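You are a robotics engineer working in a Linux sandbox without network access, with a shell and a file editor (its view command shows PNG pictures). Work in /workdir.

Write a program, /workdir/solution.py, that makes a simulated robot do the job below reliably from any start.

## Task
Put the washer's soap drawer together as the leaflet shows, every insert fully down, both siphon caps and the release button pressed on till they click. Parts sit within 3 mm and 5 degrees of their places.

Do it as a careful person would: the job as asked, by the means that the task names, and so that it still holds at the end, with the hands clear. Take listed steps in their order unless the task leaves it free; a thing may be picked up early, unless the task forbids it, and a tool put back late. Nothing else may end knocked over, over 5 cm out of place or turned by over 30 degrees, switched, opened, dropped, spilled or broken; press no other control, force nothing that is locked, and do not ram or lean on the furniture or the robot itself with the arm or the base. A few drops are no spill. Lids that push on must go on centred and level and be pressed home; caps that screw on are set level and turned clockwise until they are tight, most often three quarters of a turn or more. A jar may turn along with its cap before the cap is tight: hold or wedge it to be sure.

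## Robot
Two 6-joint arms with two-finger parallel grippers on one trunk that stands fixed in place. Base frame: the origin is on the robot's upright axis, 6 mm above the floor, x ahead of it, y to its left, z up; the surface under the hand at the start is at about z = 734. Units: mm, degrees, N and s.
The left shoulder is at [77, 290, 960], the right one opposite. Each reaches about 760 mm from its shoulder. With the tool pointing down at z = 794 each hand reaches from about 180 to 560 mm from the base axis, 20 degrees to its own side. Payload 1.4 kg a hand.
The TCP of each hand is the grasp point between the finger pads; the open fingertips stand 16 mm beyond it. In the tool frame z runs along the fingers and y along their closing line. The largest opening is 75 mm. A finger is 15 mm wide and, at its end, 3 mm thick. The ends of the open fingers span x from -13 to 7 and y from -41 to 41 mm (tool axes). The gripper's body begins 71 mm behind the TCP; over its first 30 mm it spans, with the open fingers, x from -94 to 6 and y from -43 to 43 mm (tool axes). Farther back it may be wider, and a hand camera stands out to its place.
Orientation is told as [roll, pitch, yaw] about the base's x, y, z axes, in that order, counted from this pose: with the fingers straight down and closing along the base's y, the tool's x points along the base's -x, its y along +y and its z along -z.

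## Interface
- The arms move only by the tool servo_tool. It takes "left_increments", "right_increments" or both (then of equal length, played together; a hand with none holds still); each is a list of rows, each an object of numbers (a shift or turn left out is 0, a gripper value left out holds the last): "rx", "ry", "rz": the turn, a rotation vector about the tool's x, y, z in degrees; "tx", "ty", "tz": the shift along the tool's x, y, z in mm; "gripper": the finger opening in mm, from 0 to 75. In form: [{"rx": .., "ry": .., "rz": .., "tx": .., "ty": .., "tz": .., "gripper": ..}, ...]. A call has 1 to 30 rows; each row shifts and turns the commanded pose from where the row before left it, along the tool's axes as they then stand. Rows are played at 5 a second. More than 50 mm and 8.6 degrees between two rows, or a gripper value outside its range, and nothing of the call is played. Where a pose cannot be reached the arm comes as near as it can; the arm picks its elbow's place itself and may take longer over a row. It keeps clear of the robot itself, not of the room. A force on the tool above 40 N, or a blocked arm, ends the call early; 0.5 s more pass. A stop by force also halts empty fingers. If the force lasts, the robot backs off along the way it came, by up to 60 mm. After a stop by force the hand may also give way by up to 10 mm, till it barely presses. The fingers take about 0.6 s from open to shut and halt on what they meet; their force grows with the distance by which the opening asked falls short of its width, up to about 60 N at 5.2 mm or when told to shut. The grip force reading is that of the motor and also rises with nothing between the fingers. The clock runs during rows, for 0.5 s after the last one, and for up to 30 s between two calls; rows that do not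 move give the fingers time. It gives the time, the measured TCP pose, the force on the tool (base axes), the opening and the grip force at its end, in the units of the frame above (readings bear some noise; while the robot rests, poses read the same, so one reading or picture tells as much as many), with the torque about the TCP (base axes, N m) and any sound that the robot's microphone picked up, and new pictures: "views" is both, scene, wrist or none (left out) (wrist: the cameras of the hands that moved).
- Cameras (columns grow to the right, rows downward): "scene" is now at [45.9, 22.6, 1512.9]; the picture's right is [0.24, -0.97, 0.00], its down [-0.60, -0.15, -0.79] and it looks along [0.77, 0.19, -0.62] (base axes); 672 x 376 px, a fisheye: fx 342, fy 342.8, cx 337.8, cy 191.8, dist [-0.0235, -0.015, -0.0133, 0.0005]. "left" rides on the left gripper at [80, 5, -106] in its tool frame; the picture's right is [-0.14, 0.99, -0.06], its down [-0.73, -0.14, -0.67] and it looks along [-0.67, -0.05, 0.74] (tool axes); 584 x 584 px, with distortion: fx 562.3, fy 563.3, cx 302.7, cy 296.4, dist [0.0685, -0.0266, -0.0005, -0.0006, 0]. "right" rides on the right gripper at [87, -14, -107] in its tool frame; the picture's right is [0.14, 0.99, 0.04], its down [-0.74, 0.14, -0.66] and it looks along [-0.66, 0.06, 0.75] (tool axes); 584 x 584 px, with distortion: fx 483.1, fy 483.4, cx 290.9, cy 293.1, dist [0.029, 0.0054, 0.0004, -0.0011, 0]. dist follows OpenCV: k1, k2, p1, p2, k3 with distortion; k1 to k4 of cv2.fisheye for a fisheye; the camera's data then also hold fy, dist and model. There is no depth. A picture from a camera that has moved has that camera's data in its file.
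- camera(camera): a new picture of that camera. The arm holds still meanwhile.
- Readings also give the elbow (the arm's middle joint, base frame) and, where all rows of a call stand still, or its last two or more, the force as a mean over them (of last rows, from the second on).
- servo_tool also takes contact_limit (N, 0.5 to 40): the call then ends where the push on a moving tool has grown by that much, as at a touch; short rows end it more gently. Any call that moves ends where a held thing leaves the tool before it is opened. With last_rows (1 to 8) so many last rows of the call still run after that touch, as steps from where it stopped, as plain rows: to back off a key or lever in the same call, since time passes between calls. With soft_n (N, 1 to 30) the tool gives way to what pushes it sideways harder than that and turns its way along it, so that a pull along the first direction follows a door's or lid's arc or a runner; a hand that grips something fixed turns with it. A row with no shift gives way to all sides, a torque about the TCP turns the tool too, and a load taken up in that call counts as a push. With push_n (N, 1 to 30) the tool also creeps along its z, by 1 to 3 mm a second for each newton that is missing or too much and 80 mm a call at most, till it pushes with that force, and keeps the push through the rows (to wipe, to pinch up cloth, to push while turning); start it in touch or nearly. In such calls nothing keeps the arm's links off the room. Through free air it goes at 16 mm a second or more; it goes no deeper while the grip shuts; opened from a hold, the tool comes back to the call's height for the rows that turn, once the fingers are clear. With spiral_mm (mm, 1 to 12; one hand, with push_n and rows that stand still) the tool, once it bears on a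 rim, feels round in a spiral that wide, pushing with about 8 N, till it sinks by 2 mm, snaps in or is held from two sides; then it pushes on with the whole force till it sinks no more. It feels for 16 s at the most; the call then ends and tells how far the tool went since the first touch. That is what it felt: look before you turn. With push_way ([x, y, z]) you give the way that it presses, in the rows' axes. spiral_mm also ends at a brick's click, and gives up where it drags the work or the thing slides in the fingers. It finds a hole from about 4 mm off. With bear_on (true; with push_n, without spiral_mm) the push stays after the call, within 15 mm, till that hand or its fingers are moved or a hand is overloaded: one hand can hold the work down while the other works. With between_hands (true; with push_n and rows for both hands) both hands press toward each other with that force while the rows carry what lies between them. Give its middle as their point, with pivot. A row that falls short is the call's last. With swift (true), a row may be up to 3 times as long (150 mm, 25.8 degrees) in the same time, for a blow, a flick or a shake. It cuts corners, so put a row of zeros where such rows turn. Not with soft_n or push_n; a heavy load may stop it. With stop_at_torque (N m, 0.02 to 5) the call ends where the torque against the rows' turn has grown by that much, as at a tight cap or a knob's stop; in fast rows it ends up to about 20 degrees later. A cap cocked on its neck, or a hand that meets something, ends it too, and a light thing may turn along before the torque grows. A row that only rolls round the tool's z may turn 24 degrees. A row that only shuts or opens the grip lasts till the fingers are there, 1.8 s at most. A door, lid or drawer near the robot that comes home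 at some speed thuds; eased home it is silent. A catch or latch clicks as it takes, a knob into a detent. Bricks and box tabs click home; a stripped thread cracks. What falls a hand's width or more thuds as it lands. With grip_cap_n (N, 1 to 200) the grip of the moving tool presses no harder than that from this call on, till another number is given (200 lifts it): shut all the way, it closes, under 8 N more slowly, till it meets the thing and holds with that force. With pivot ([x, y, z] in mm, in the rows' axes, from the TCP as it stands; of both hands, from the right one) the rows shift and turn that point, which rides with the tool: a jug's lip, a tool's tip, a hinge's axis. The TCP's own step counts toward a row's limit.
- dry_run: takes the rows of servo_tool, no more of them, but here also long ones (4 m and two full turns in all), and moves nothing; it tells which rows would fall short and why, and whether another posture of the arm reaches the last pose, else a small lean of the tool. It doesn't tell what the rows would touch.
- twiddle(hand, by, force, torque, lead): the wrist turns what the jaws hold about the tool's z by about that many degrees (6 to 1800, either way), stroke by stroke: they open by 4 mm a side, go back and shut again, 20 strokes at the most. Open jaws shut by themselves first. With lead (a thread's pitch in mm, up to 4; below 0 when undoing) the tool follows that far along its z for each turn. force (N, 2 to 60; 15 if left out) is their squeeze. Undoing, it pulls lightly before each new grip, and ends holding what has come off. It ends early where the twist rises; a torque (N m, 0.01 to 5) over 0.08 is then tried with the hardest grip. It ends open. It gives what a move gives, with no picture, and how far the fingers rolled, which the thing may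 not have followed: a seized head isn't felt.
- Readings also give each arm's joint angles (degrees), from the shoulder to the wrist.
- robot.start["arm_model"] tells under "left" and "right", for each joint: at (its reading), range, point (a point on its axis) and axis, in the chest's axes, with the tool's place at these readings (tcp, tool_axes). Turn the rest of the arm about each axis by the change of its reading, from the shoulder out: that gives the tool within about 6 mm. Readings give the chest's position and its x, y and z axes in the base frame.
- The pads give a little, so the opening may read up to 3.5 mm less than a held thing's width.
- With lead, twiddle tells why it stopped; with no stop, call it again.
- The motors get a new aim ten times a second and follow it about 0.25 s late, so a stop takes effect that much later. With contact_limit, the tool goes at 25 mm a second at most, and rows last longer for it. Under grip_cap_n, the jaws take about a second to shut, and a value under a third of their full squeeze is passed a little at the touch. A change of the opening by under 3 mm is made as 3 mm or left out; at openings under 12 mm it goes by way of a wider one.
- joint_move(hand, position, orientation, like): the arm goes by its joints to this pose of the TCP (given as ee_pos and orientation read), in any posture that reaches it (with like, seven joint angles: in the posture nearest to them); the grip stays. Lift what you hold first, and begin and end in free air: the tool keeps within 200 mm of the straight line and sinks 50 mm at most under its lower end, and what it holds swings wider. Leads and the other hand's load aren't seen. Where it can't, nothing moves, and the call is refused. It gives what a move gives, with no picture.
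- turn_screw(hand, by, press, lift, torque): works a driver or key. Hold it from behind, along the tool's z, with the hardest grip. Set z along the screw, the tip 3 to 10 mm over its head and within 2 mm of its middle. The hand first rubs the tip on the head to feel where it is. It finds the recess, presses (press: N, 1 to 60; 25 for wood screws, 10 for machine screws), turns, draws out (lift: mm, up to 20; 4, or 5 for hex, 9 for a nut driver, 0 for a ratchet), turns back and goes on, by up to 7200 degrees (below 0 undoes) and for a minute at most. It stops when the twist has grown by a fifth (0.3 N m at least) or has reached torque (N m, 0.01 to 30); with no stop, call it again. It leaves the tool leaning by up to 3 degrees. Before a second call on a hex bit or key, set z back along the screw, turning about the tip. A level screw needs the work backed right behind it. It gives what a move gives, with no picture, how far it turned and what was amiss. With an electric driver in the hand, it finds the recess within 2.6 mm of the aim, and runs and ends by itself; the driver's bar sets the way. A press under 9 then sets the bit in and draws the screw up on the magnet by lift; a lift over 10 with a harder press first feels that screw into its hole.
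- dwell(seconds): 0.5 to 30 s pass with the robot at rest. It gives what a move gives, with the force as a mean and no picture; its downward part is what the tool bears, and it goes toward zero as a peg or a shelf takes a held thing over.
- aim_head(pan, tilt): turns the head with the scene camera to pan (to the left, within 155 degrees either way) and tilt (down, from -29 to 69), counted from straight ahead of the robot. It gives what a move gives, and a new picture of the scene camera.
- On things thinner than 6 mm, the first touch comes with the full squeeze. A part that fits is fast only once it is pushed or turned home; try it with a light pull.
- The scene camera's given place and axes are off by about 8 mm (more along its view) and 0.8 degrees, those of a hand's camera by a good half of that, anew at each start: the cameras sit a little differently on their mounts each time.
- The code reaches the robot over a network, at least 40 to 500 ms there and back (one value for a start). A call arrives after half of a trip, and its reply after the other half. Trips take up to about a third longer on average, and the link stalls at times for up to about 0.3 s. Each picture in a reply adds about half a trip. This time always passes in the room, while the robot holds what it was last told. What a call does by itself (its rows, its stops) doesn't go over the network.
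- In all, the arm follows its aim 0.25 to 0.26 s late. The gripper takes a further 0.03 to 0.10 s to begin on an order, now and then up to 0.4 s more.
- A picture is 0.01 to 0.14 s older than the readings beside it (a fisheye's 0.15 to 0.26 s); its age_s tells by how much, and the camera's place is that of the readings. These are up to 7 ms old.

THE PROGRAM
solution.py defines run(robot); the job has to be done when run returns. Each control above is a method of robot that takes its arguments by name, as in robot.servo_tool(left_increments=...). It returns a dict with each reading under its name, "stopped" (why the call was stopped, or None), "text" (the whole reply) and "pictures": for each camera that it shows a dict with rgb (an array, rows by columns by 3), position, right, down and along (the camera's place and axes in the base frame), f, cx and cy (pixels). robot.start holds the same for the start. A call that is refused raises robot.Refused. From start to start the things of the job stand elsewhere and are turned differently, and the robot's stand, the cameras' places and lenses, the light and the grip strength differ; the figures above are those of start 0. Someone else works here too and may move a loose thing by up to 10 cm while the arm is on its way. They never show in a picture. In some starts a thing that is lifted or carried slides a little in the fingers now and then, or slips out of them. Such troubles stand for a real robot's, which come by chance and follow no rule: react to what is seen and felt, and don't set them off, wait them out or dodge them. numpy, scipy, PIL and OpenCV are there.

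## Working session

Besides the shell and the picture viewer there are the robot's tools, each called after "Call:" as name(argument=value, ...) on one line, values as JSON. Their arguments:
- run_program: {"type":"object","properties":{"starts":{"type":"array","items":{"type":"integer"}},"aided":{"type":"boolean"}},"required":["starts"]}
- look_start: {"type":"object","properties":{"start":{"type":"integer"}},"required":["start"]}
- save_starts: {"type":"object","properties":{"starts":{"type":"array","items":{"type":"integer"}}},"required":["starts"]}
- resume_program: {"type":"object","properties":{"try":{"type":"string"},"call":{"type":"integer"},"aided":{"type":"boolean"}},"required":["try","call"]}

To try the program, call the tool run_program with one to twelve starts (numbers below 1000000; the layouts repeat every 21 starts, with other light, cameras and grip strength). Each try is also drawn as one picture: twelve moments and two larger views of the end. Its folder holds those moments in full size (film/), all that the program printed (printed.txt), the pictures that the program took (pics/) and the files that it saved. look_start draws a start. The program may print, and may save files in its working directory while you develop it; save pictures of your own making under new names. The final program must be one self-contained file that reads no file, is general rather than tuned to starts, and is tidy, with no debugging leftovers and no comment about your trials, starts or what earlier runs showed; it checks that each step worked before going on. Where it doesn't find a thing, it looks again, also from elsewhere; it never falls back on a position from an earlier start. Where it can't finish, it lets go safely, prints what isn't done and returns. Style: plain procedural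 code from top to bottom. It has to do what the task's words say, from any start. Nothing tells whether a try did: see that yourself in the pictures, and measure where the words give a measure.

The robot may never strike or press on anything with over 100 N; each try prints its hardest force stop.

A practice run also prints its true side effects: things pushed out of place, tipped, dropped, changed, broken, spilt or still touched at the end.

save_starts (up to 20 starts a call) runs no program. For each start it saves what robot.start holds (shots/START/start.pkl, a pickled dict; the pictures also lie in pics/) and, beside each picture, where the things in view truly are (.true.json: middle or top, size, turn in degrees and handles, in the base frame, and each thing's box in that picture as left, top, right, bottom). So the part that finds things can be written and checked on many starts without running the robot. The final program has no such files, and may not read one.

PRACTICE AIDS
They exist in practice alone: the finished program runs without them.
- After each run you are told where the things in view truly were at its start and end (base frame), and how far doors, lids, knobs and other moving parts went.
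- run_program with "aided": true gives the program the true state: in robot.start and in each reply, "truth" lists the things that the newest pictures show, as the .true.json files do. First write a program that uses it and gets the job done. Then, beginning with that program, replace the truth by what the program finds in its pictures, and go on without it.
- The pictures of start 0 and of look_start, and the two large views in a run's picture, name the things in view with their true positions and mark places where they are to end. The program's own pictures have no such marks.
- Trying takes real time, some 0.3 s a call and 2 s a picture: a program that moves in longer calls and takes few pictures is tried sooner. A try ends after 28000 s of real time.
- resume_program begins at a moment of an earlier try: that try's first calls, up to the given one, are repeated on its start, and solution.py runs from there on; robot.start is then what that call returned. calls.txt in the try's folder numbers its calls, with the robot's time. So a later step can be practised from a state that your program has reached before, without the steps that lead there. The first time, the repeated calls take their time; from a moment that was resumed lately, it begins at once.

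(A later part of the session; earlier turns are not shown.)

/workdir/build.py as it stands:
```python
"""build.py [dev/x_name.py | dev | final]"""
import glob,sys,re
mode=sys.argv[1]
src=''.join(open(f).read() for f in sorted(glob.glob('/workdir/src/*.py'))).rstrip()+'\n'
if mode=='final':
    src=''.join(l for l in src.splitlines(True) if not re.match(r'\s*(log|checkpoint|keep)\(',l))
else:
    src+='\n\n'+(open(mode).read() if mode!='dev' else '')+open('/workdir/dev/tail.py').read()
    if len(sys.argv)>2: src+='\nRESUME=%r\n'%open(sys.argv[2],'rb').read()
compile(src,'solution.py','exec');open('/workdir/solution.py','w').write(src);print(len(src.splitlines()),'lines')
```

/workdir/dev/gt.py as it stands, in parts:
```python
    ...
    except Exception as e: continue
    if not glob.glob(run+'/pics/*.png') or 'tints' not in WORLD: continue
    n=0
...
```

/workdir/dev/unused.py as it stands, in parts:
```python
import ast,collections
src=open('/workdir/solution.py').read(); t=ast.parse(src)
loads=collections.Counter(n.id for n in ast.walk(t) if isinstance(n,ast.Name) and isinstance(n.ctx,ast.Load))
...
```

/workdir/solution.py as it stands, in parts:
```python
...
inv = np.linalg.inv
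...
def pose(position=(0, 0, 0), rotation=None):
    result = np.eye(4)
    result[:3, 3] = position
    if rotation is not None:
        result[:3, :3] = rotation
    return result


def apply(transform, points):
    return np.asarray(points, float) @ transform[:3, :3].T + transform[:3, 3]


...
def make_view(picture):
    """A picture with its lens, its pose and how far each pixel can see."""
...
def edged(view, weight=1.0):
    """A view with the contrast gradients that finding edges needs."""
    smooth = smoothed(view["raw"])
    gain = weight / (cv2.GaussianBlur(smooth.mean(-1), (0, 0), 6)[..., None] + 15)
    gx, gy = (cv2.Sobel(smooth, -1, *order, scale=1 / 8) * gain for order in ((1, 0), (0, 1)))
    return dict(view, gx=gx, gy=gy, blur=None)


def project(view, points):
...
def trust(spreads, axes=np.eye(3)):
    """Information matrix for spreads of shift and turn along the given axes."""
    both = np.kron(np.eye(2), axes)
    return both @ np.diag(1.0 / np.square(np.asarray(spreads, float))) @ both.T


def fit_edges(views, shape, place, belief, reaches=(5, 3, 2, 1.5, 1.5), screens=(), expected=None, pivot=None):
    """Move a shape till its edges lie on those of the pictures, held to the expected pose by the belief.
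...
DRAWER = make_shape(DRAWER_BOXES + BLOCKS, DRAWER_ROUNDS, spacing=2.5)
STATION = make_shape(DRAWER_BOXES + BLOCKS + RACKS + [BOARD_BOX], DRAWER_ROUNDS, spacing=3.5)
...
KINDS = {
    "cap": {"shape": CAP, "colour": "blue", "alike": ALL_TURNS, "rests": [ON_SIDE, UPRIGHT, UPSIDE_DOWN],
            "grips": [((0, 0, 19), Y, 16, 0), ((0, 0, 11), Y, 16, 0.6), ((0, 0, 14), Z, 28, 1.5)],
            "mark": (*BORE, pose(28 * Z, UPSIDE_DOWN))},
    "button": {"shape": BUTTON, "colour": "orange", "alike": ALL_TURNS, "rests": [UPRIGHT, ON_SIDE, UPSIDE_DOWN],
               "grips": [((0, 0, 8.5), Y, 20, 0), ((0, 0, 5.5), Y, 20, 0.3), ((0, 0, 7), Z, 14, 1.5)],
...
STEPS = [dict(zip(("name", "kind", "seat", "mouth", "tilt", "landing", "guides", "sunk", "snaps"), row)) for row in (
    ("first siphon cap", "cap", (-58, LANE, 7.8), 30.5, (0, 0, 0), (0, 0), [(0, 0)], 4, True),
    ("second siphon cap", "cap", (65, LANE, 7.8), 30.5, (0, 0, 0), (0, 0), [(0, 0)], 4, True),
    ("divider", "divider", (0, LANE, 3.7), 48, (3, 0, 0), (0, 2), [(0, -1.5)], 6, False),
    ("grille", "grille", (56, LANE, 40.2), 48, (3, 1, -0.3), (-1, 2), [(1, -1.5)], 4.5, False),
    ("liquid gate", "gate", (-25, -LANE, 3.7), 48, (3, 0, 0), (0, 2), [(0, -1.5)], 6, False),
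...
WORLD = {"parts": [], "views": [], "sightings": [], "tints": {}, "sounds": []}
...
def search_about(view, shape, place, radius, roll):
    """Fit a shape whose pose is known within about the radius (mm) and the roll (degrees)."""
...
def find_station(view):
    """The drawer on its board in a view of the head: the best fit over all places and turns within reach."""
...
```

View /tmp/m.png

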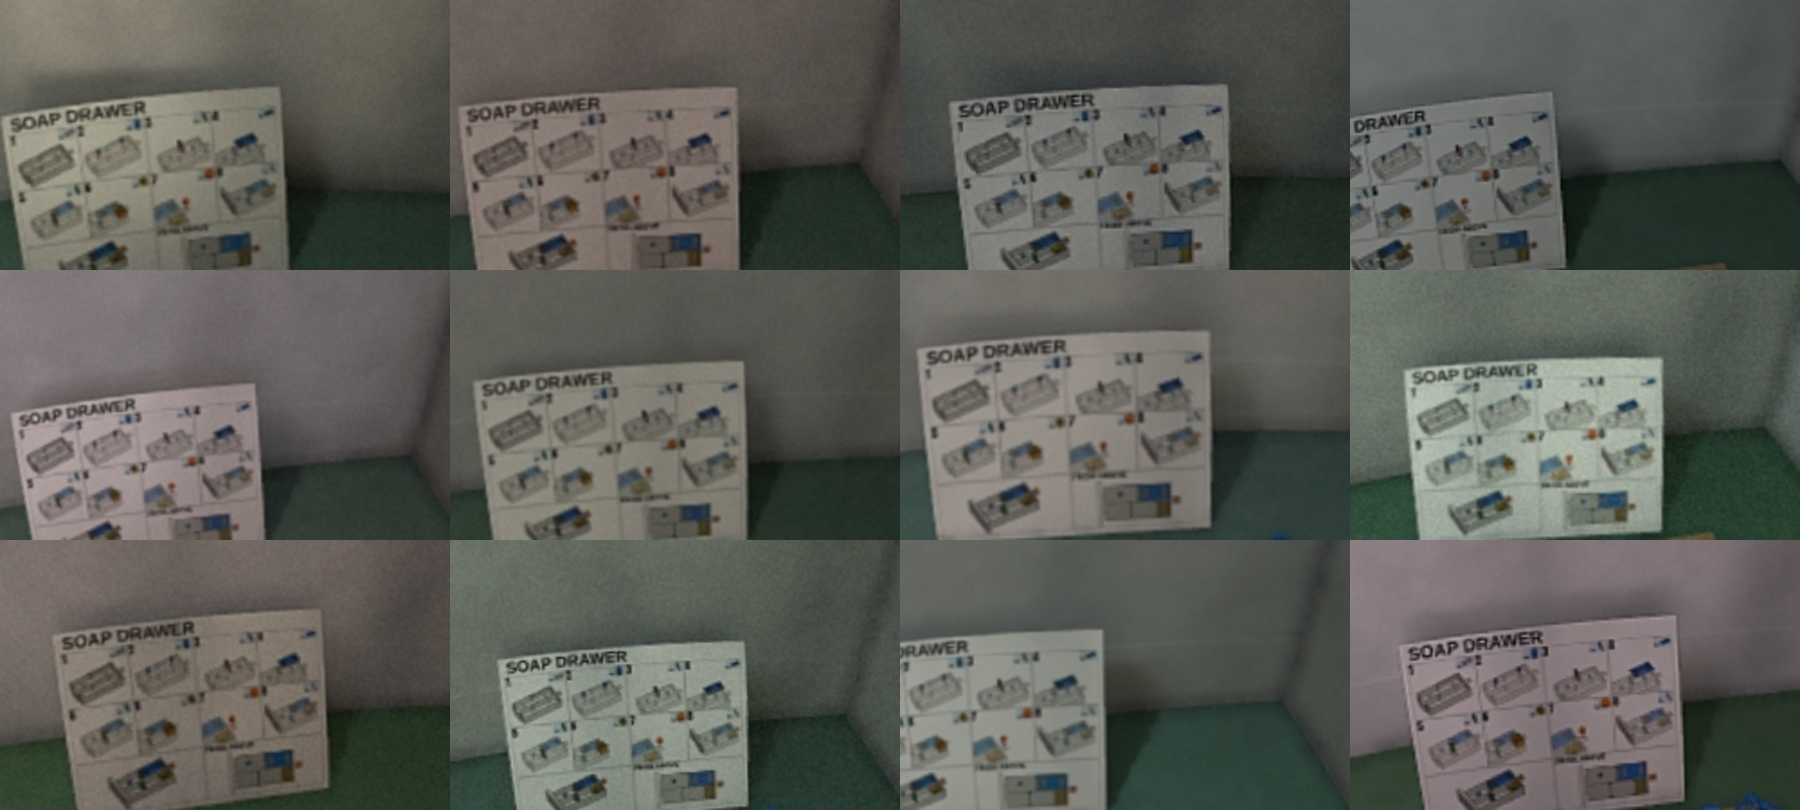

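```bash
cd /workdir && python build.py final && cp solution.py final_044.py && cp -r src /tmp/src_bak15 && grep -nE "log\(|keep\(|checkpoint|truth|open\(|pickle" solution.py | grep -v "np.log"
```

```text
2240 lines
1396:# A tint is log(red / green) and log(blue / green). Each camera learns those of three surfaces at these points.
```

Call:
run_program(starts=[8400,8401,8402,8404,8405,8406,8407,8408,8409,8418,8419,8420])

```text
start 8400: the program ran to its end; ended at 919 s after 472 calls; force stops 0; side effects: none; picture: runs/044_start8400/film.png
truly, at the start (base frame, mm): grey divider middle [515.0, 223.0, 791.0], turned -86.0 degrees; green liquid gate middle [420.0, 195.0, 791.0], turned -105.0 degrees; yellow strainer middle [394.0, -291.0, 791.0], turned 13.0 degrees; blue grille middle [547.0, -324.0, 771.0], turned 18.0 degrees; front panel middle [520.0, 337.0, 793.0], turned 139.0 degrees; blue siphon cap middle [489.0, 191.0, 768.0], turned 123.0 degrees; orange release button middle [466.0, -212.0, 767.0], turned -131.0 degrees; soap drawer middle [450.0, -14.0, 784.0], turned -86.0 degrees; drawer work board middle [489.0, 0.0, 761.0], turned -86.0 degrees
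truly, at the end (base frame, mm): grey divider middle [478.0, -1.0, 795.0], turned -86.0 degrees; green liquid gate middle [418.0, 20.0, 795.0], turned -86.0 degrees; yellow strainer middle [426.0, -89.0, 795.0], turned 94.0 degrees; blue grille middle [482.0, -56.0, 811.0], turned 94.0 degrees; front panel middle [441.0, 118.0, 794.0], turned -86.0 degrees; blue siphon cap middle [475.0, 57.0, 782.0], turned -37.0 degrees; orange release button middle [457.0, -130.0, 803.0], turned -174.0 degrees
The soap drawer is put together.

start 8401: the program ran to its end; ended at 814 s after 437 calls; force stops 0; side effects: none; picture: runs/044_start8401/film.png
truly, at the start (base frame, mm): grey divider middle [454.0, 224.0, 776.0], turned 97.0 degrees; green liquid gate middle [558.0, 236.0, 776.0], turned 97.0 degrees; yellow strainer middle [426.0, -277.0, 770.0], turned 109.0 degrees; blue grille middle [627.0, -194.0, 756.0], turned 32.0 degrees; front panel middle [444.0, 279.0, 778.0], turned -46.0 degrees; blue siphon cap middle [658.0, 280.0, 741.0], turned -6.0 degrees; blue siphon cap middle [558.0, -153.0, 753.0], turned 157.0 degrees
truly, at the end (base frame, mm): grey divider middle [534.0, 12.0, 780.0], turned 97.0 degrees; green liquid gate middle [473.0, 30.0, 780.0], turned 97.0 degrees; yellow strainer middle [486.0, -79.0, 780.0], turned 97.0 degrees; blue grille middle [541.0, -44.0, 796.0], turned 97.0 degrees; front panel middle [490.0, 128.0, 779.0], turned -83.0 degrees; blue siphon cap middle [527.0, 69.0, 767.0], turned -174.0 degrees
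The soap drawer is put together.

start 8402: the program ran to its end; ended at 914 s after 518 calls; force stops 0; side effects: none; picture: runs/044_start8402/film.png
truly, at the start (base frame, mm): grey divider middle [557.0, 159.0, 782.0], turned 80.0 degrees; green liquid gate middle [447.0, 152.0, 782.0], turned 93.0 degrees; yellow strainer middle [429.0, -378.0, 782.0], turned 100.0 degrees; front panel middle [507.0, 271.0, 784.0], turned -65.0 degrees; blue siphon cap middle [566.0, 236.0, 759.0], turned 128.0 degrees; blue siphon cap middle [514.0, 105.0, 759.0], turned -147.0 degrees; orange release button middle [400.0, -313.0, 746.0], turned -117.0 degrees; soap drawer middle [485.0, -56.0, 775.0], turned -86.0 degrees; drawer work board middle [525.0, -43.0, 752.0], turned -86.0 degrees
truly, at the end (base frame, mm): grey divider middle [513.0, -43.0, 786.0], turned 93.0 degrees; green liquid gate middle [454.0, -22.0, 786.0], turned 93.0 degrees; yellow strainer middle [460.0, -132.0, 786.0], turned 93.0 degrees; blue grille middle [518.0, -100.0, 803.0], turned 93.0 degrees; front panel middle [477.0, 75.0, 785.0], turned -87.0 degrees; blue siphon cap middle [511.0, 14.0, 773.0], turned 174.0 degrees
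The soap drawer is put together.

start 8404: the program ran to its end; ended at 928 s after 527 calls; force stops 0; side effects: none; picture: runs/044_start8404/film.png
truly, at the start (base frame, mm): grey divider middle [482.0, 218.0, 791.0], turned 96.0 degrees; green liquid gate middle [572.0, 171.0, 791.0], turned 78.0 degrees; yellow strainer middle [409.0, -362.0, 791.0], turned 179.0 degrees; blue grille middle [500.0, -276.0, 771.0], turned 2.0 degrees; front panel middle [494.0, 264.0, 793.0], turned 101.0 degrees; blue siphon cap middle [661.0, 224.0, 768.0], turned 101.0 degrees; blue siphon cap middle [646.0, -205.0, 762.0], turned 8.0 degrees; orange release button middle [359.0, -307.0, 757.0], turned 92.0 degrees; soap drawer middle [484.0, -35.0, 784.0], turned -96.0 degrees; drawer work board middle [525.0, -28.0, 761.0], turned -96.0 degrees
truly, at the end (base frame, mm): grey divider middle [515.0, -27.0, 795.0], turned 84.0 degrees; green liquid gate middle [459.0, 3.0, 795.0], turned 84.0 degrees; yellow strainer middle [448.0, -106.0, 795.0], turned -96.0 degrees; blue grille middle [509.0, -84.0, 811.0], turned 84.0 degrees; front panel middle [497.0, 96.0, 794.0], turned -96.0 degrees; blue siphon cap middle [520.0, 30.0, 782.0], turned -146.0 degrees; orange release button middle [472.0, -152.0, 803.0], turned 12.0 degrees
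The soap drawer is put together.

start 8405: the program ran to its end; ended at 972 s after 576 calls; force stops 0; side effects: none; picture: runs/044_start8405/film.png
truly, at the start (base frame, mm): grey divider middle [460.0, 130.0, 776.0], turned 84.0 degrees; green liquid gate middle [557.0, 160.0, 776.0], turned 95.0 degrees; yellow strainer middle [411.0, -398.0, 770.0], turned 18.0 degrees; blue grille middle [649.0, -397.0, 757.0], turned -136.0 degrees; front panel middle [555.0, 223.0, 778.0], turned -126.0 degrees; blue siphon cap middle [561.0, 116.0, 753.0], turned 145.0 degrees
truly, at the end (base frame, mm): grey divider middle [526.0, -63.0, 780.0], turned 95.0 degrees; yellow strainer middle [474.0, -153.0, 780.0], turned 95.0 degrees; blue grille middle [530.0, -119.0, 797.0], turned -86.0 degrees; front panel middle [486.0, 54.0, 779.0], turned -85.0 degrees; blue siphon cap middle [520.0, -6.0, 768.0], turned 102.0 degrees; orange release button middle [506.0, -194.0, 789.0], turned -35.0 degrees
The soap drawer is put together.

start 8406: the program ran to its end; ended at 1010 s after 484 calls; force stops 0; side effects: none; picture: runs/044_start8406/film.png
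truly, at the start (base frame, mm): grey divider middle [448.0, 190.0, 792.0], turned 100.0 degrees; green liquid gate middle [547.0, 151.0, 792.0], turned 73.0 degrees; yellow strainer middle [489.0, -285.0, 792.0], turned 40.0 degrees; blue grille middle [583.0, -380.0, 772.0], turned -27.0 degrees; front panel middle [602.0, 282.0, 794.0], turned -19.0 degrees; blue siphon cap middle [414.0, 111.0, 769.0], turned -88.0 degrees; orange release button middle [446.0, -436.0, 756.0], turned 44.0 degrees; soap drawer middle [477.0, -59.0, 785.0], turned -89.0 degrees; drawer work board middle [517.0, -47.0, 762.0], turned -89.0 degrees
truly, at the end (base frame, mm): grey divider middle [506.0, -48.0, 796.0], turned 91.0 degrees; green liquid gate middle [447.0, -24.0, 796.0], turned 91.0 degrees; yellow strainer middle [449.0, -134.0, 796.0], turned 91.0 degrees; blue grille middle [507.0, -104.0, 812.0], turned 91.0 degrees; front panel middle [475.0, 72.0, 795.0], turned -89.0 degrees; blue siphon cap middle [505.0, 10.0, 783.0], turned -93.0 degrees
The soap drawer is put together.

start 8407: the program ran to its end; ended at 1018 s after 542 calls; force stops 0; side effects: none; picture: runs/044_start8407/film.png
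truly, at the start (base frame, mm): green liquid gate middle [466.0, 88.0, 786.0], turned 88.0 degrees; yellow strainer middle [444.0, -522.0, 774.0], turned 137.0 degrees; blue grille middle [546.0, -421.0, 766.0], turned 177.0 degrees; front panel middle [447.0, 183.0, 788.0], turned 21.0 degrees; blue siphon cap middle [632.0, -245.0, 762.0], turned -94.0 degrees; blue siphon cap middle [522.0, -324.0, 763.0], turned 169.0 degrees; orange release button middle [436.0, -451.0, 762.0], turned -101.0 degrees
truly, at the end (base frame, mm): grey divider middle [512.0, -134.0, 790.0], turned 88.0 degrees; green liquid gate middle [455.0, -107.0, 790.0], turned 88.0 degrees; yellow strainer middle [450.0, -217.0, 790.0], turned 88.0 degrees; blue grille middle [510.0, -190.0, 806.0], turned -92.0 degrees; front panel middle [487.0, -12.0, 789.0], turned -92.0 degrees; blue siphon cap middle [514.0, -76.0, 777.0], turned 23.0 degrees; orange release button middle [478.0, -261.0, 798.0], turned -151.0 degrees; soap drawer middle [482.0, -145.0, 779.0], turned -92.0 degrees
The soap drawer is put together.

start 8408: the program ran to its end; ended at 924 s after 517 calls; force stops 0; side effects: none; picture: runs/044_start8408/film.png
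truly, at the start (base frame, mm): green liquid gate middle [620.0, 56.0, 778.0], turned 75.0 degrees; yellow strainer middle [416.0, -393.0, 778.0], turned 28.0 degrees; blue grille middle [603.0, -509.0, 758.0], turned -6.0 degrees; front panel middle [594.0, 153.0, 780.0], turned 61.0 degrees; blue siphon cap middle [725.0, -189.0, 742.0], turned 24.0 degrees; blue siphon cap middle [527.0, -531.0, 755.0], turned -179.0 degrees; orange release button middle [415.0, -452.0, 754.0], turned 21.0 degrees
truly, at the end (base frame, mm): grey divider middle [545.0, -182.0, 782.0], turned -96.0 degrees; green liquid gate middle [490.0, -151.0, 782.0], turned 84.0 degrees; yellow strainer middle [478.0, -259.0, 782.0], turned 84.0 degrees; blue grille middle [539.0, -238.0, 798.0], turned 84.0 degrees; front panel middle [529.0, -58.0, 781.0], turned -96.0 degrees; blue siphon cap middle [551.0, -124.0, 769.0], turned 25.0 degrees; orange release button middle [502.0, -306.0, 790.0], turned 48.0 degrees; soap drawer middle [515.0, -190.0, 771.0], turned -96.0 degrees
The soap drawer is put together.

start 8409: the program ran to its end; ended at 817 s after 444 calls; force stops 0; side effects: none; picture: runs/044_start8409/film.png
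truly, at the start (base frame, mm): grey divider middle [457.0, 84.0, 790.0], turned 79.0 degrees; green liquid gate middle [564.0, 32.0, 790.0], turned 69.0 degrees; yellow strainer middle [438.0, -344.0, 790.0], turned 66.0 degrees; blue grille middle [489.0, -485.0, 770.0], turned -44.0 degrees; front panel middle [499.0, 176.0, 792.0], turned -115.0 degrees; blue siphon cap middle [588.0, -302.0, 767.0], turned 50.0 degrees; blue siphon cap middle [569.0, -374.0, 767.0], turned -120.0 degrees; orange release button middle [403.0, -472.0, 766.0], turned -7.0 degrees
truly, at the end (base frame, mm): grey divider middle [484.0, -159.0, 794.0], turned 86.0 degrees; green liquid gate middle [427.0, -131.0, 794.0], turned 86.0 degrees; yellow strainer middle [420.0, -240.0, 794.0], turned 86.0 degrees; blue grille middle [480.0, -215.0, 810.0], turned 86.0 degrees; front panel middle [462.0, -37.0, 793.0], turned -94.0 degrees; blue siphon cap middle [488.0, -101.0, 781.0], turned -111.0 degrees; orange release button middle [446.0, -285.0, 802.0], turned -46.0 degrees; soap drawer middle [454.0, -169.0, 783.0], turned -94.0 degrees; drawer work board middle [495.0, -160.0, 760.0], turned -94.0 degrees
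The soap drawer is put together.

start 8418: the program ran to its end; ended at 819 s after 451 calls; force stops 0; side effects: none; picture: runs/044_start8418/film.png
truly, at the start (base frame, mm): grey divider middle [445.0, 179.0, 791.0], turned 95.0 degrees; green liquid gate middle [530.0, 228.0, 791.0], turned 109.0 degrees; yellow strainer middle [430.0, -226.0, 791.0], turned -147.0 degrees; blue grille middle [596.0, -203.0, 771.0], turned 79.0 degrees; front panel middle [532.0, 282.0, 793.0], turned -113.0 degrees; blue siphon cap middle [637.0, -105.0, 768.0], turned 122.0 degrees; blue siphon cap middle [545.0, -364.0, 768.0], turned -45.0 degrees; soap drawer middle [485.0, -29.0, 784.0], turned -86.0 degrees; drawer work board middle [524.0, -15.0, 761.0], turned -86.0 degrees
truly, at the end (base frame, mm): grey divider middle [513.0, -15.0, 795.0], turned 94.0 degrees; green liquid gate middle [454.0, 6.0, 795.0], turned 94.0 degrees; yellow strainer middle [461.0, -103.0, 795.0], turned -86.0 degrees; blue grille middle [517.0, -70.0, 811.0], turned 94.0 degrees; front panel middle [476.0, 104.0, 794.0], turned -86.0 degrees; blue siphon cap middle [509.0, 43.0, 782.0], turned -37.0 degrees
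The soap drawer is put together.

start 8419: the program ran to its end; ended at 902 s after 468 calls; force stops 0; side effects: none; picture: runs/044_start8419/film.png
truly, at the start (base frame, mm): grey divider middle [408.0, 288.0, 776.0], turned 100.0 degrees; green liquid gate middle [515.0, 284.0, 776.0], turned 97.0 degrees; yellow strainer middle [492.0, -152.0, 776.0], turned -175.0 degrees; blue grille middle [562.0, -240.0, 756.0], turned 167.0 degrees; front panel middle [455.0, 319.0, 778.0], turned -100.0 degrees; blue siphon cap middle [592.0, -69.0, 753.0], turned 80.0 degrees; blue siphon cap middle [554.0, -95.0, 753.0], turned 96.0 degrees; orange release button middle [452.0, -297.0, 752.0], turned -43.0 degrees; soap drawer middle [476.0, 46.0, 769.0], turned -83.0 degrees; drawer work board middle [514.0, 62.0, 746.0], turned -83.0 degrees
truly, at the end (base frame, mm): grey divider middle [503.0, 61.0, 780.0], turned 97.0 degrees; green liquid gate middle [443.0, 79.0, 780.0], turned 97.0 degrees; yellow strainer middle [456.0, -31.0, 780.0], turned 97.0 degrees; blue grille middle [511.0, 5.0, 796.0], turned -83.0 degrees; front panel middle [460.0, 177.0, 779.0], turned -83.0 degrees; blue siphon cap middle [497.0, 118.0, 767.0], turned -137.0 degrees
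The soap drawer is put together.

start 8420: the program ran to its end; ended at 946 s after 504 calls; force stops 0; side effects: none; picture: runs/044_start8420/film.png
truly, at the start (base frame, mm): grey divider middle [468.0, 116.0, 779.0], turned 101.0 degrees; green liquid gate middle [560.0, 136.0, 779.0], turned 92.0 degrees; yellow strainer middle [382.0, -417.0, 773.0], turned 126.0 degrees; blue grille middle [549.0, -414.0, 760.0], turned 105.0 degrees; front panel middle [563.0, 199.0, 781.0], turned -81.0 degrees; blue siphon cap middle [691.0, 96.0, 744.0], turned -148.0 degrees; blue siphon cap middle [615.0, -258.0, 756.0], turned 131.0 degrees; orange release button middle [395.0, -220.0, 743.0], turned 180.0 degrees; soap drawer middle [488.0, -98.0, 772.0], turned -88.0 degrees; drawer work board middle [527.0, -85.0, 749.0], turned -88.0 degrees
truly, at the end (base frame, mm): yellow strainer middle [461.0, -173.0, 783.0], turned 92.0 degrees; blue grille middle [518.0, -142.0, 800.0], turned -88.0 degrees; front panel middle [483.0, 33.0, 782.0], turned -88.0 degrees; blue siphon cap middle [514.0, -28.0, 770.0], turned 146.0 degrees; orange release button middle [492.0, -215.0, 791.0], turned 63.0 degrees
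The soap drawer is put together.
```

```bash
cd /workdir && cmp solution.py final_044.py && ls runs/044_start8420 runs/044_start8420/film && cat runs/044_start8420/printed.txt | head; tail -5 runs/044_start8420/calls.txt; ls runs/044_start8420/pics | tail -6
```

```text
runs/044_start8420:
calls.txt
film
film.png
pics
printed.txt
solution.py

runs/044_start8420/film:
00_0s.png
01_36s.png
02_92s.png
03_133s.png
04_171s.png
05_219s.png
06_305s.png
07_386s.png
08_478s.png
09_600s.png
10_827s.png
11_946s.png
The soap drawer is put together.
500 934.8 s servo_tool
501 935.0 s camera
502 935.2 s camera
503 942.0 s servo_tool
504 946.1 s servo_tool
530_right.json
530_right.png
546_left.json
546_left.png
547_right.json
547_right.png
```

View /workdir/runs/044_start8420/film.png

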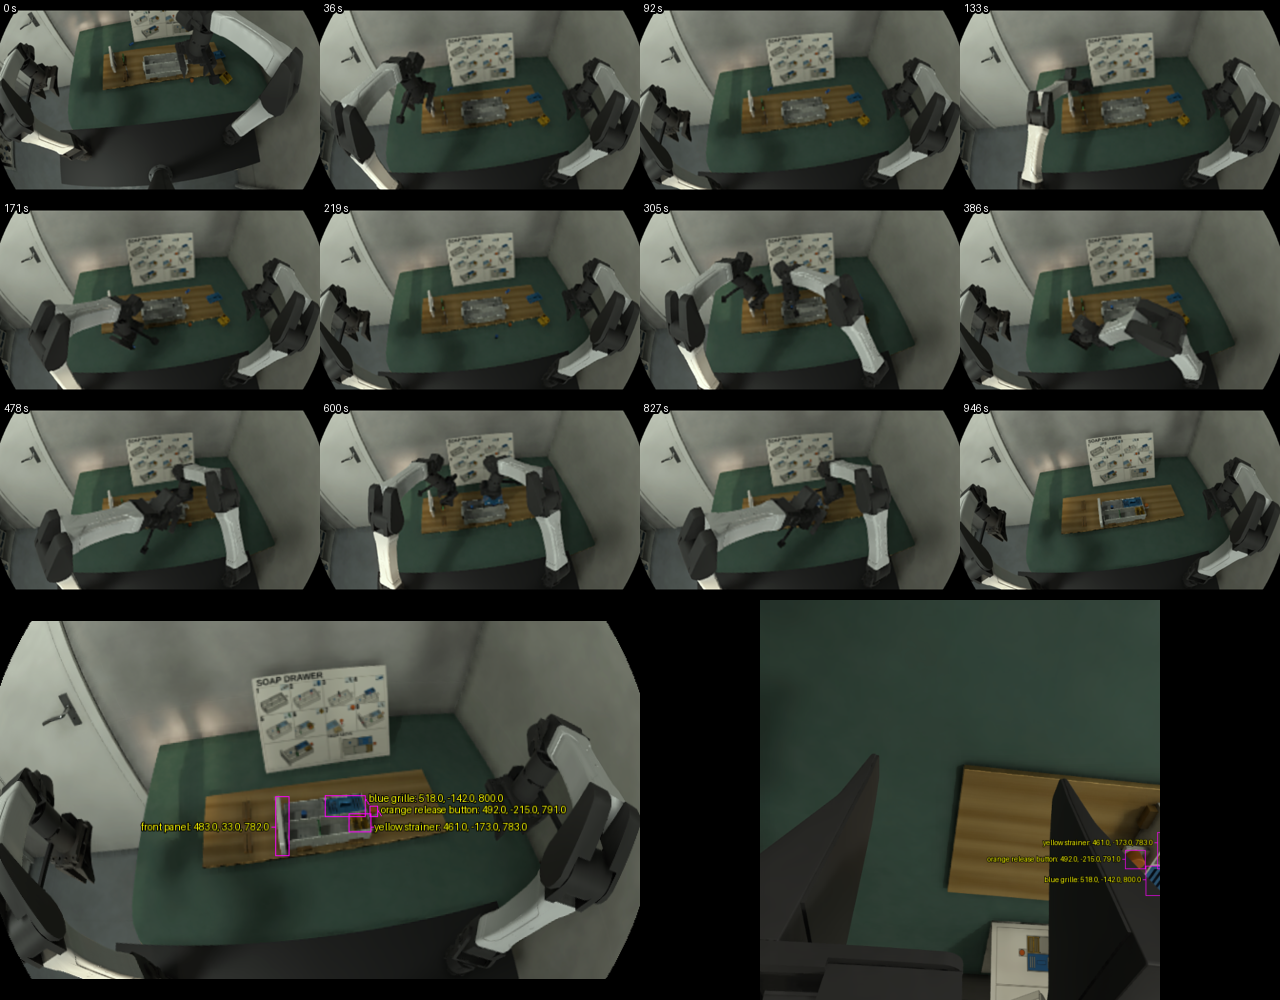

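```bash
cd /workdir && for d in runs/044_*; do echo "$(basename $d) head looks: $(grep -c aim_head $d/calls.txt) at $(grep aim_head $d/calls.txt | tail -n +2 | awk '{printf "%s ", $1}') stops: $(grep -ci stop $d/calls.txt)"; done; cat runs/044_start8420/pics/546_left.json | head -c 700; echo
cat > dev/verify.py <<'EOF'
"""verify.py prefix : measure the seated parts in a run's wrist pictures (offline)"""
import sys,glob,json,cv2,numpy as np
exec(open('/workdir/solution.py').read())
np.set_printoptions(precision=1,suppress=True,linewidth=200)
def load(f):
    j=json.load(open(f.replace('.png','.json')));j['rgb']=cv2.imread(f)[...,::-1].copy();return make_view(j)
for d in sorted(glob.glob('/workdir/runs/%s*'%sys.argv[1])):
    board=find_station(load(d+'/pics/003_scene.png'))['pose']
    files=[f for f in sorted(glob.glob(d+'/pics/*.png'),key=lambda f:int(f.split('/')[-1].split('_')[0])) if 'scene' not in f]
    out={}
    for f in files[-2:]:
        v=load(f)
        WORLD['parts']=[dict(kind=s['kind'],pose=board@pose(s['seat'])) for s in STEPS]
        fit=search_about(v,STATION,board,60,9);D=fit['pose']
        seats=[(KINDS[s['kind']]['shape'],D@pose(s['seat'])) for s in STEPS]
        e=edged(v);D=fit_edges([e],DRAWER,D,trust([2]*3+[.5]*3),(3,2,1.5),seats)['pose']
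        seats=[(KINDS[s['kind']]['shape'],D@pose(s['seat'])) for s in STEPS]
        for i,s in enumerate(STEPS):
            sh,p=seats[i];scr=[(DRAWER,D)]+seats[:i]+seats[i+1:]
            r=max((fit_edges([e],sh,p@pose(h*Z),trust([.3,.3,3,.4,.4,.3],D[:3,:3]),(3,2,1.5),scr) for h in (0,2,4,6,9)),key=lambda r:r['score'])
            q=r['score']*min(r['count'],40)
            if q>out.get(s['name'],(0,))[0]: out[s['name']]=(q,r['score'],(inv(p)@r['pose'])[2,3])
    print(d[-9:],' '.join('%s %.1f(%.2f)'%(k.split()[-1][:4],v[2],v[1]) for k,v in out.items()),flush=True)
EOF
timeout 550 python dev/verify.py 044
```

```text
044_start8400 head looks: 1 at  stops: 0
044_start8401 head looks: 1 at  stops: 0
044_start8402 head looks: 1 at  stops: 0
044_start8404 head looks: 1 at  stops: 0
044_start8405 head looks: 1 at  stops: 0
044_start8406 head looks: 2 at 121  stops: 0
044_start8407 head looks: 1 at  stops: 0
044_start8408 head looks: 1 at  stops: 0
044_start8409 head looks: 2 at 37  stops: 0
044_start8418 head looks: 1 at  stops: 0
044_start8419 head looks: 1 at  stops: 0
044_start8420 head looks: 3 at 55 88  stops: 0
{"position": [373.2, 45.8, 952.9], "right": [0.0994, 0.9859, 0.1351], "down": [0.5276, -0.1673, 0.8328], "along": [0.8436, -0.0115, -0.5368], "f": 587.1, "cx": 307.0, "cy": 288.7, "fy": 588.5, "dist": [0.0271, 0.0009, 0.0014, 0.0002, 0], "model": "radial", "age_s": 0.019}
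start8400 cap -0.7(0.74) divi -0.5(0.35) gate -1.3(0.57) pane -0.1(0.76) gril 0.3(0.58) stra 1.2(0.13)
start8401 cap 0.1(0.74) divi 0.3(0.67) gril -0.8(0.77) gate 0.7(0.49) pane 0.1(0.65) stra -0.6(0.59)
start8402 cap 0.1(0.63) divi 0.2(0.64) gril 0.2(0.81) gate -0.0(0.59) pane 0.0(0.79) stra 6.0(0.21)
start8404 cap 0.7(0.58) divi 1.7(0.29) gril -1.0(0.57) gate 5.1(0.39) pane 8.9(0.68)
start8405 cap 0.0(0.71) pane -0.2(0.65) cap 8.9(0.03) divi 0.9(0.70) gril 0.2(0.78) gate 0.4(0.59) stra -1.1(0.58)
start8406 cap -0.0(0.74) divi -0.2(0.72) gril -0.7(0.72) gate 0.2(0.73) pane -0.3(0.77) stra -1.5(0.66)
start8407 cap 10.1(0.16) pane 10.9(0.28) divi 8.0(0.18) gril 3.8(0.34) gate -0.1(0.45) stra -0.6(0.57) butt -0.2(0.38)
start8408 cap 0.2(0.66) divi -0.2(0.37) gate 0.9(0.68) pane 0.6(0.68) gril 3.1(0.30) stra 0.0(0.59) butt -1.5(0.56)
start8409 cap 1.8(0.26) pane 1.8(0.39) divi 2.6(0.33) gril 2.8(0.67) gate 0.1(0.31) stra -0.6(0.32)
start8418 cap 0.4(0.67) divi 0.4(0.65) gate 0.4(0.55) pane -2.0(0.67) gril 1.5(0.77)
start8419 cap 0.3(0.72) divi 0.4(0.71) gate 0.4(0.67) pane 0.2(0.57) gril -0.4(0.71)
start8420 cap -0.4(0.74) divi -0.3(0.68) gril -0.8(0.82) gate -0.7(0.67) pane 0.0(0.59)
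```

```bash
cd /workdir && cat > dev/ends.py <<'EOF'
import cv2,numpy as np,glob,sys
ims=[]
for d in sorted(glob.glob('/workdir/runs/%s_*'%sys.argv[1])):
    fs=sorted(glob.glob(d+'/pics/*_right.png'),key=lambda f:int(f.split('/')[-1].split('_')[0]))
    im=cv2.resize(cv2.imread(fs[-1])[::-1,::-1].copy(),(440,440))
    cv2.putText(im,d[-4:],(5,20),0,0.7,(0,255,255),2);ims.append(im)
while len(ims)%4: ims.append(ims[0]*0)
cv2.imwrite('/tmp/m.png',np.vstack([np.hstack(ims[i:i+4]) for i in range(0,len(ims),4)]))
EOF
python dev/ends.py 044
```

```text
(no output)
```

View /tmp/m.png

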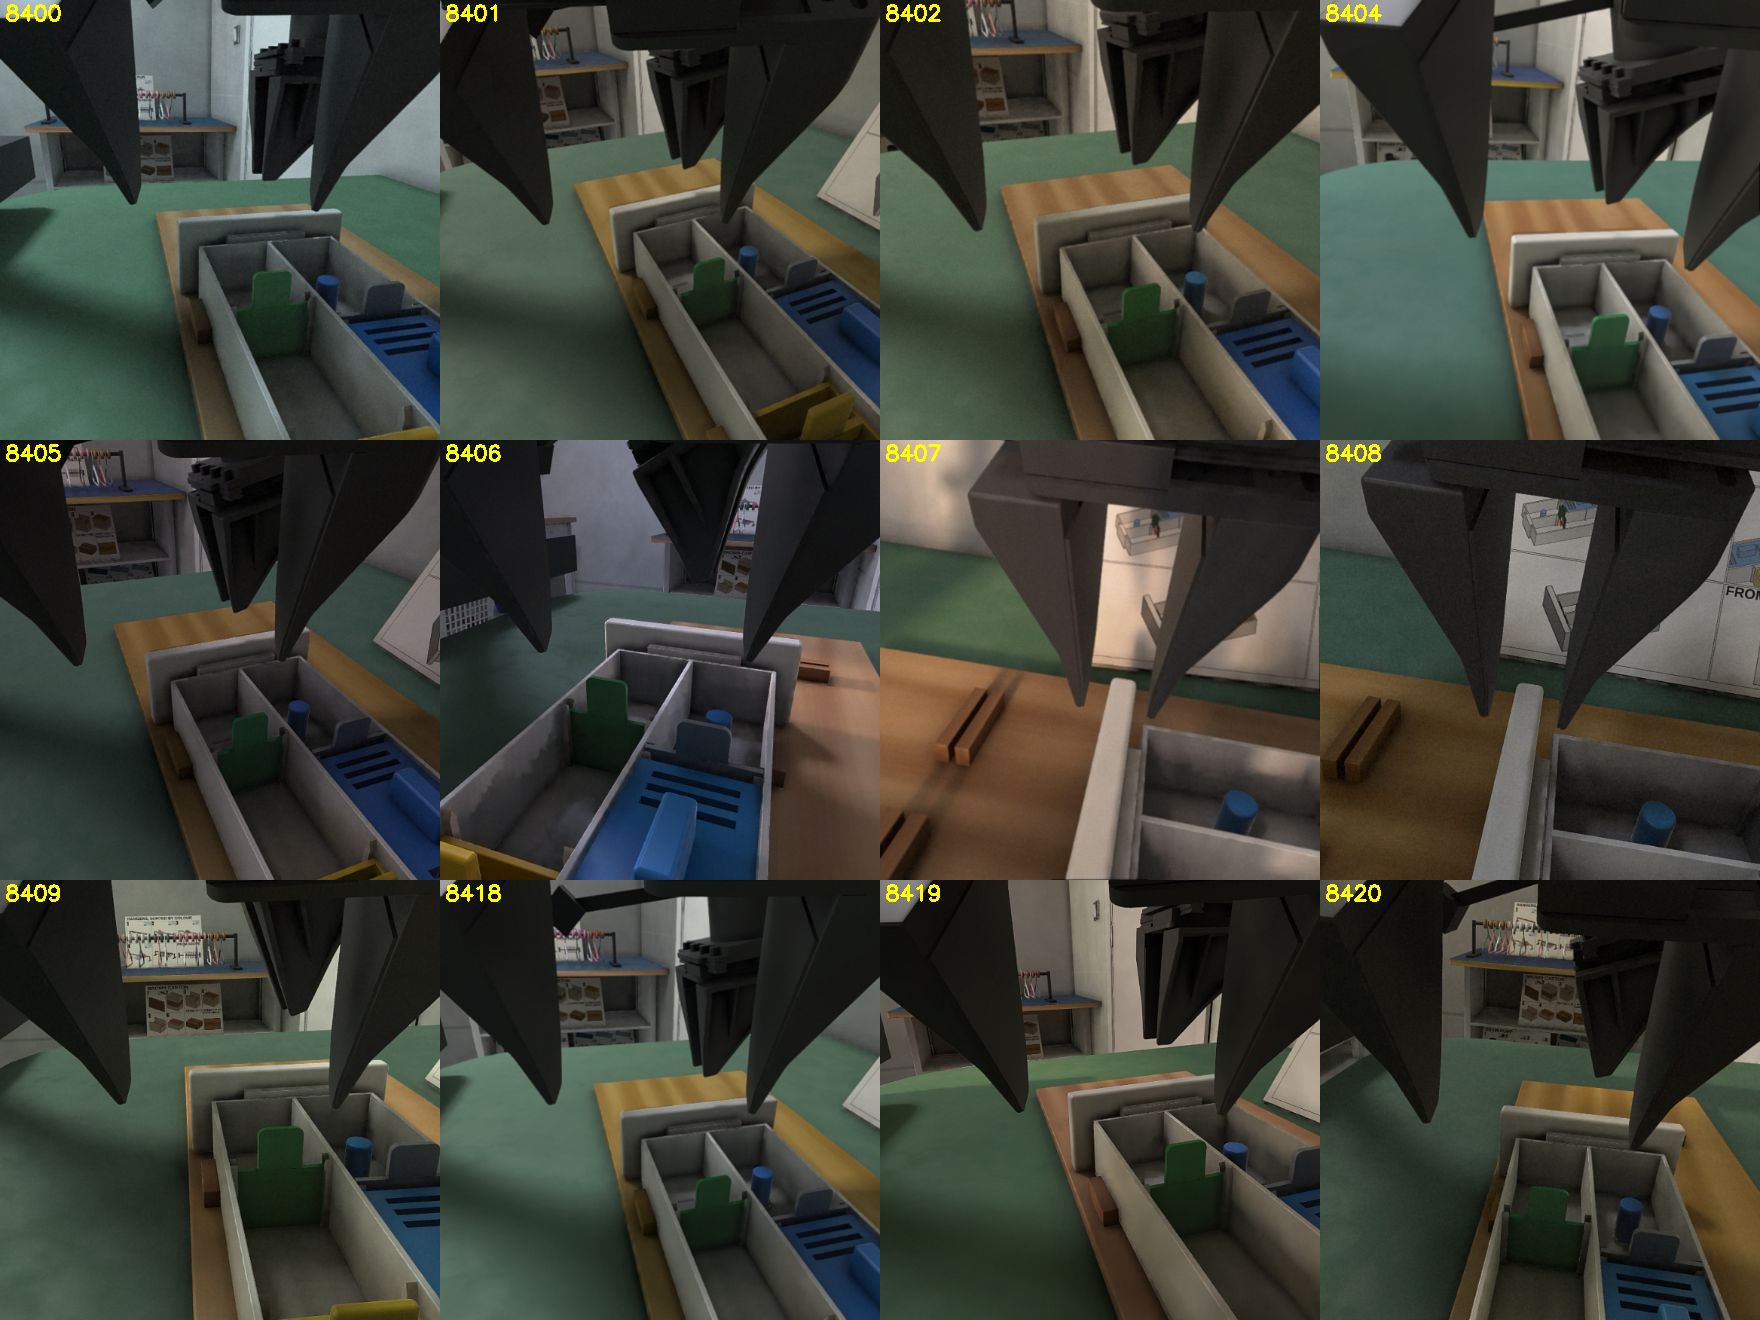

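```bash
cd /workdir && cat > dev/verify2.py <<'EOF'
import sys,glob,json,cv2,numpy as np
exec(open('/workdir/solution.py').read())
def load(f):
    j=json.load(open(f.replace('.png','.json')));j['rgb']=cv2.imread(f)[...,::-1].copy();return make_view(j)
tiles=[]
for d in sorted(glob.glob('/workdir/runs/%s*'%sys.argv[1])):
    head=load(d+'/pics/003_scene.png');board=find_station(head)['pose']
    end=cv2.imread(sorted(glob.glob(d+'/film/*.png'))[-1])
    u,v=(project(head,apply(board,(10,0,30)))*end.shape[1]/672).astype(int);r=int(48*end.shape[1]/672)
    t=cv2.resize(end[v-r*2//3:v+r*2//3,u-r:u+r],(450,300),interpolation=cv2.INTER_CUBIC)
    t=np.clip(t*(110/t.mean()),0,255).astype(np.uint8)
    cv2.putText(t,d[-4:],(5,20),0,0.7,(0,255,255),2);tiles.append(t)
cv2.imwrite('/tmp/m.png',np.vstack([np.hstack(tiles[i:i+4]) for i in range(0,len(tiles),4)]))
EOF
python dev/verify2.py 044; sed -n 108,122p runs/044_start8406/calls.txt | tr '\n' ';'; echo; sed -n 28,38p runs/044_start8409/calls.txt | tr '\n' ';'; echo; sed -n 30,89p runs/044_start8420/calls.txt | awk '{printf "%s:%s ", $1, substr($4,1,3)}'; echo; for s in 8406 8409 8420; do ls runs/044_start$s/pics | grep png | sed -n 16,42p | tr '\n' ' '; echo; done
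```

```text
108 273.6 s servo_tool;109 274.9 s servo_tool;110 276.4 s servo_tool;111 278.0 s servo_tool;112 281.3 s servo_tool;113 285.3 s servo_tool;114 288.1 s servo_tool;115 288.5 s camera;116 297.9 s servo_tool;117 299.0 s joint_move;118 299.3 s camera;119 304.2 s servo_tool;120 306.1 s servo_tool;121 307.4 s aim_head;122 314.1 s servo_tool;
28 88.2 s camera;29 93.8 s servo_tool;30 108.5 s servo_tool;31 108.5 s camera;32 117.5 s servo_tool;33 118.3 s joint_move;34 118.3 s camera;35 120.3 s servo_tool;36 124.3 s servo_tool;37 125.4 s aim_head;38 131.5 s servo_tool;
30:ser 31:cam 32:ser 33:joi 34:cam 35:ser 36:ser 37:ser 38:ser 39:ser 40:ser 41:ser 42:ser 43:ser 44:ser 45:ser 46:ser 47:ser 48:ser 49:ser 50:ser 51:ser 52:joi 53:ser 54:ser 55:aim 56:ser 57:cam 58:ser 59:cam 60:ser 61:cam 62:ser 63:joi 64:cam 65:ser 66:ser 67:ser 68:ser 69:ser 70:ser 71:ser 72:joi 73:cam 74:ser 75:ser 76:ser 77:ser 78:ser 79:ser 80:ser 81:cam 82:ser 83:ser 84:joi 85:cam 86:ser 87:ser 88:aim 89:ser 
039_right.png 044_right.png 048_right.png 061_right.png 071_right.png 076_left.png 089_left.png 099_left.png 102_left.png 116_left.png 117_right.png 120_left.png 121_right.png 143_left.png 146_left.png 150_scene.png 152_left.png 154_left.png 156_left.png 160_left.png 177_left.png 186_left.png 191_right.png 203_right.png 211_right.png 215_right.png 230_right.png 
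036_right.png 041_right.png 045_right.png 049_scene.png 051_right.png 054_right.png 056_right.png 060_right.png 071_right.png 081_right.png 086_left.png 100_left.png 109_left.png 113_right.png 126_right.png 127_left.png 129_right.png 130_left.png 152_right.png 156_right.png 167_right.png 175_right.png 179_right.png 191_right.png 192_left.png 194_right.png 195_left.png 
036_right.png 041_left.png 045_left.png 070_scene.png 072_left.png 075_left.png 077_left.png 081_left.png 091_left.png 100_left.png 105_right.png 108_scene.png 110_right.png 112_right.png 115_right.png 118_right.png 133_right.png 134_left.png 137_right.png 138_left.png 160_right.png 163_right.png 184_right.png 196_left.png 201_right.png 216_right.png 226_right.png 
```

View /tmp/m.png

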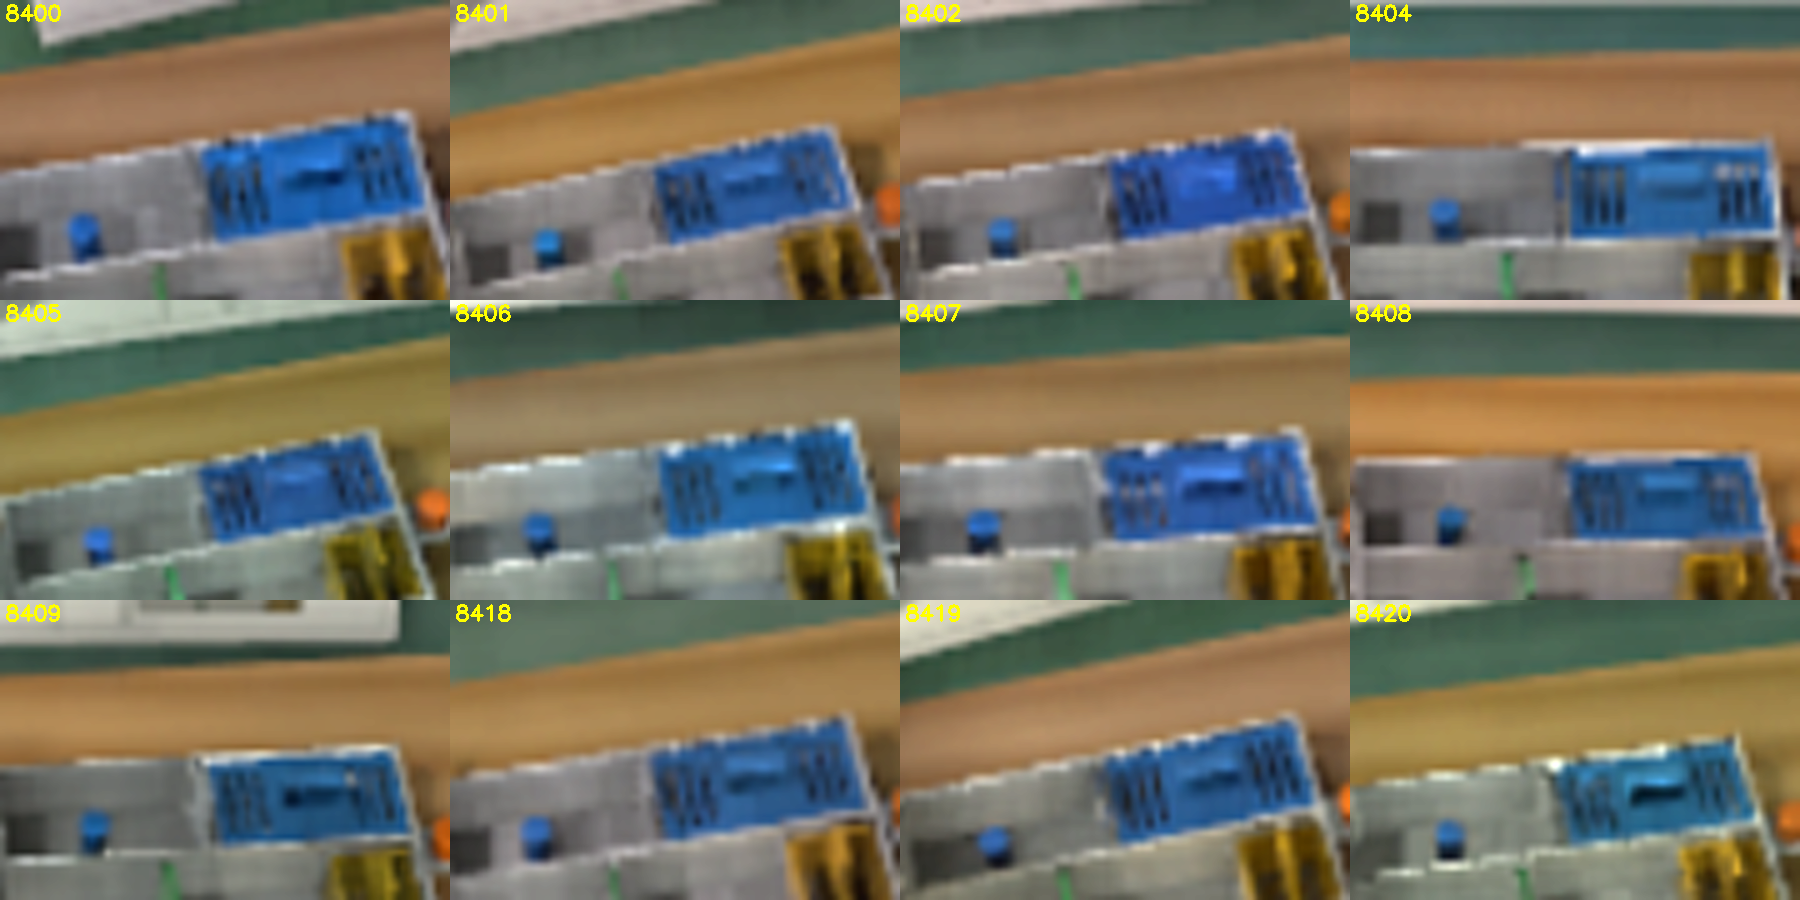

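```bash
cd /workdir && sed -i 's/r=int(48\*end.shape\[1\]\/672)/r=int(75*end.shape[1]\/672);v+=r\/\/4/' dev/verify2.py && python dev/verify2.py 044 && cp /tmp/m.png /tmp/m1.png && python - <<'EOF'
import cv2,numpy as np
L=[('8406',['143_left','146_left','150_scene','152_left']),('8409',['041_right','045_right','049_scene','051_right']),('8420',['041_left','045_left','070_scene','072_left']),('8420',['091_left','100_left','105_right','110_right'])]
rows=[]
for s,fs in L:
    r=[]
    for f in fs:
        im=cv2.imread(f'runs/044_start{s}/pics/{f}.png')
        im=im[60:340,200:480] if 'scene' in f else im[::-1,::-1]
        im=cv2.resize(im.copy(),(380,380));im=np.clip(im*(100/im.mean()),0,255).astype(np.uint8)
        cv2.putText(im,s+' '+f,(5,20),0,0.6,(0,255,255),2);r.append(im)
    rows.append(np.hstack(r))
cv2.imwrite('/tmp/m2.png',np.vstack(rows))
EOF
```

```text
(no output)
```

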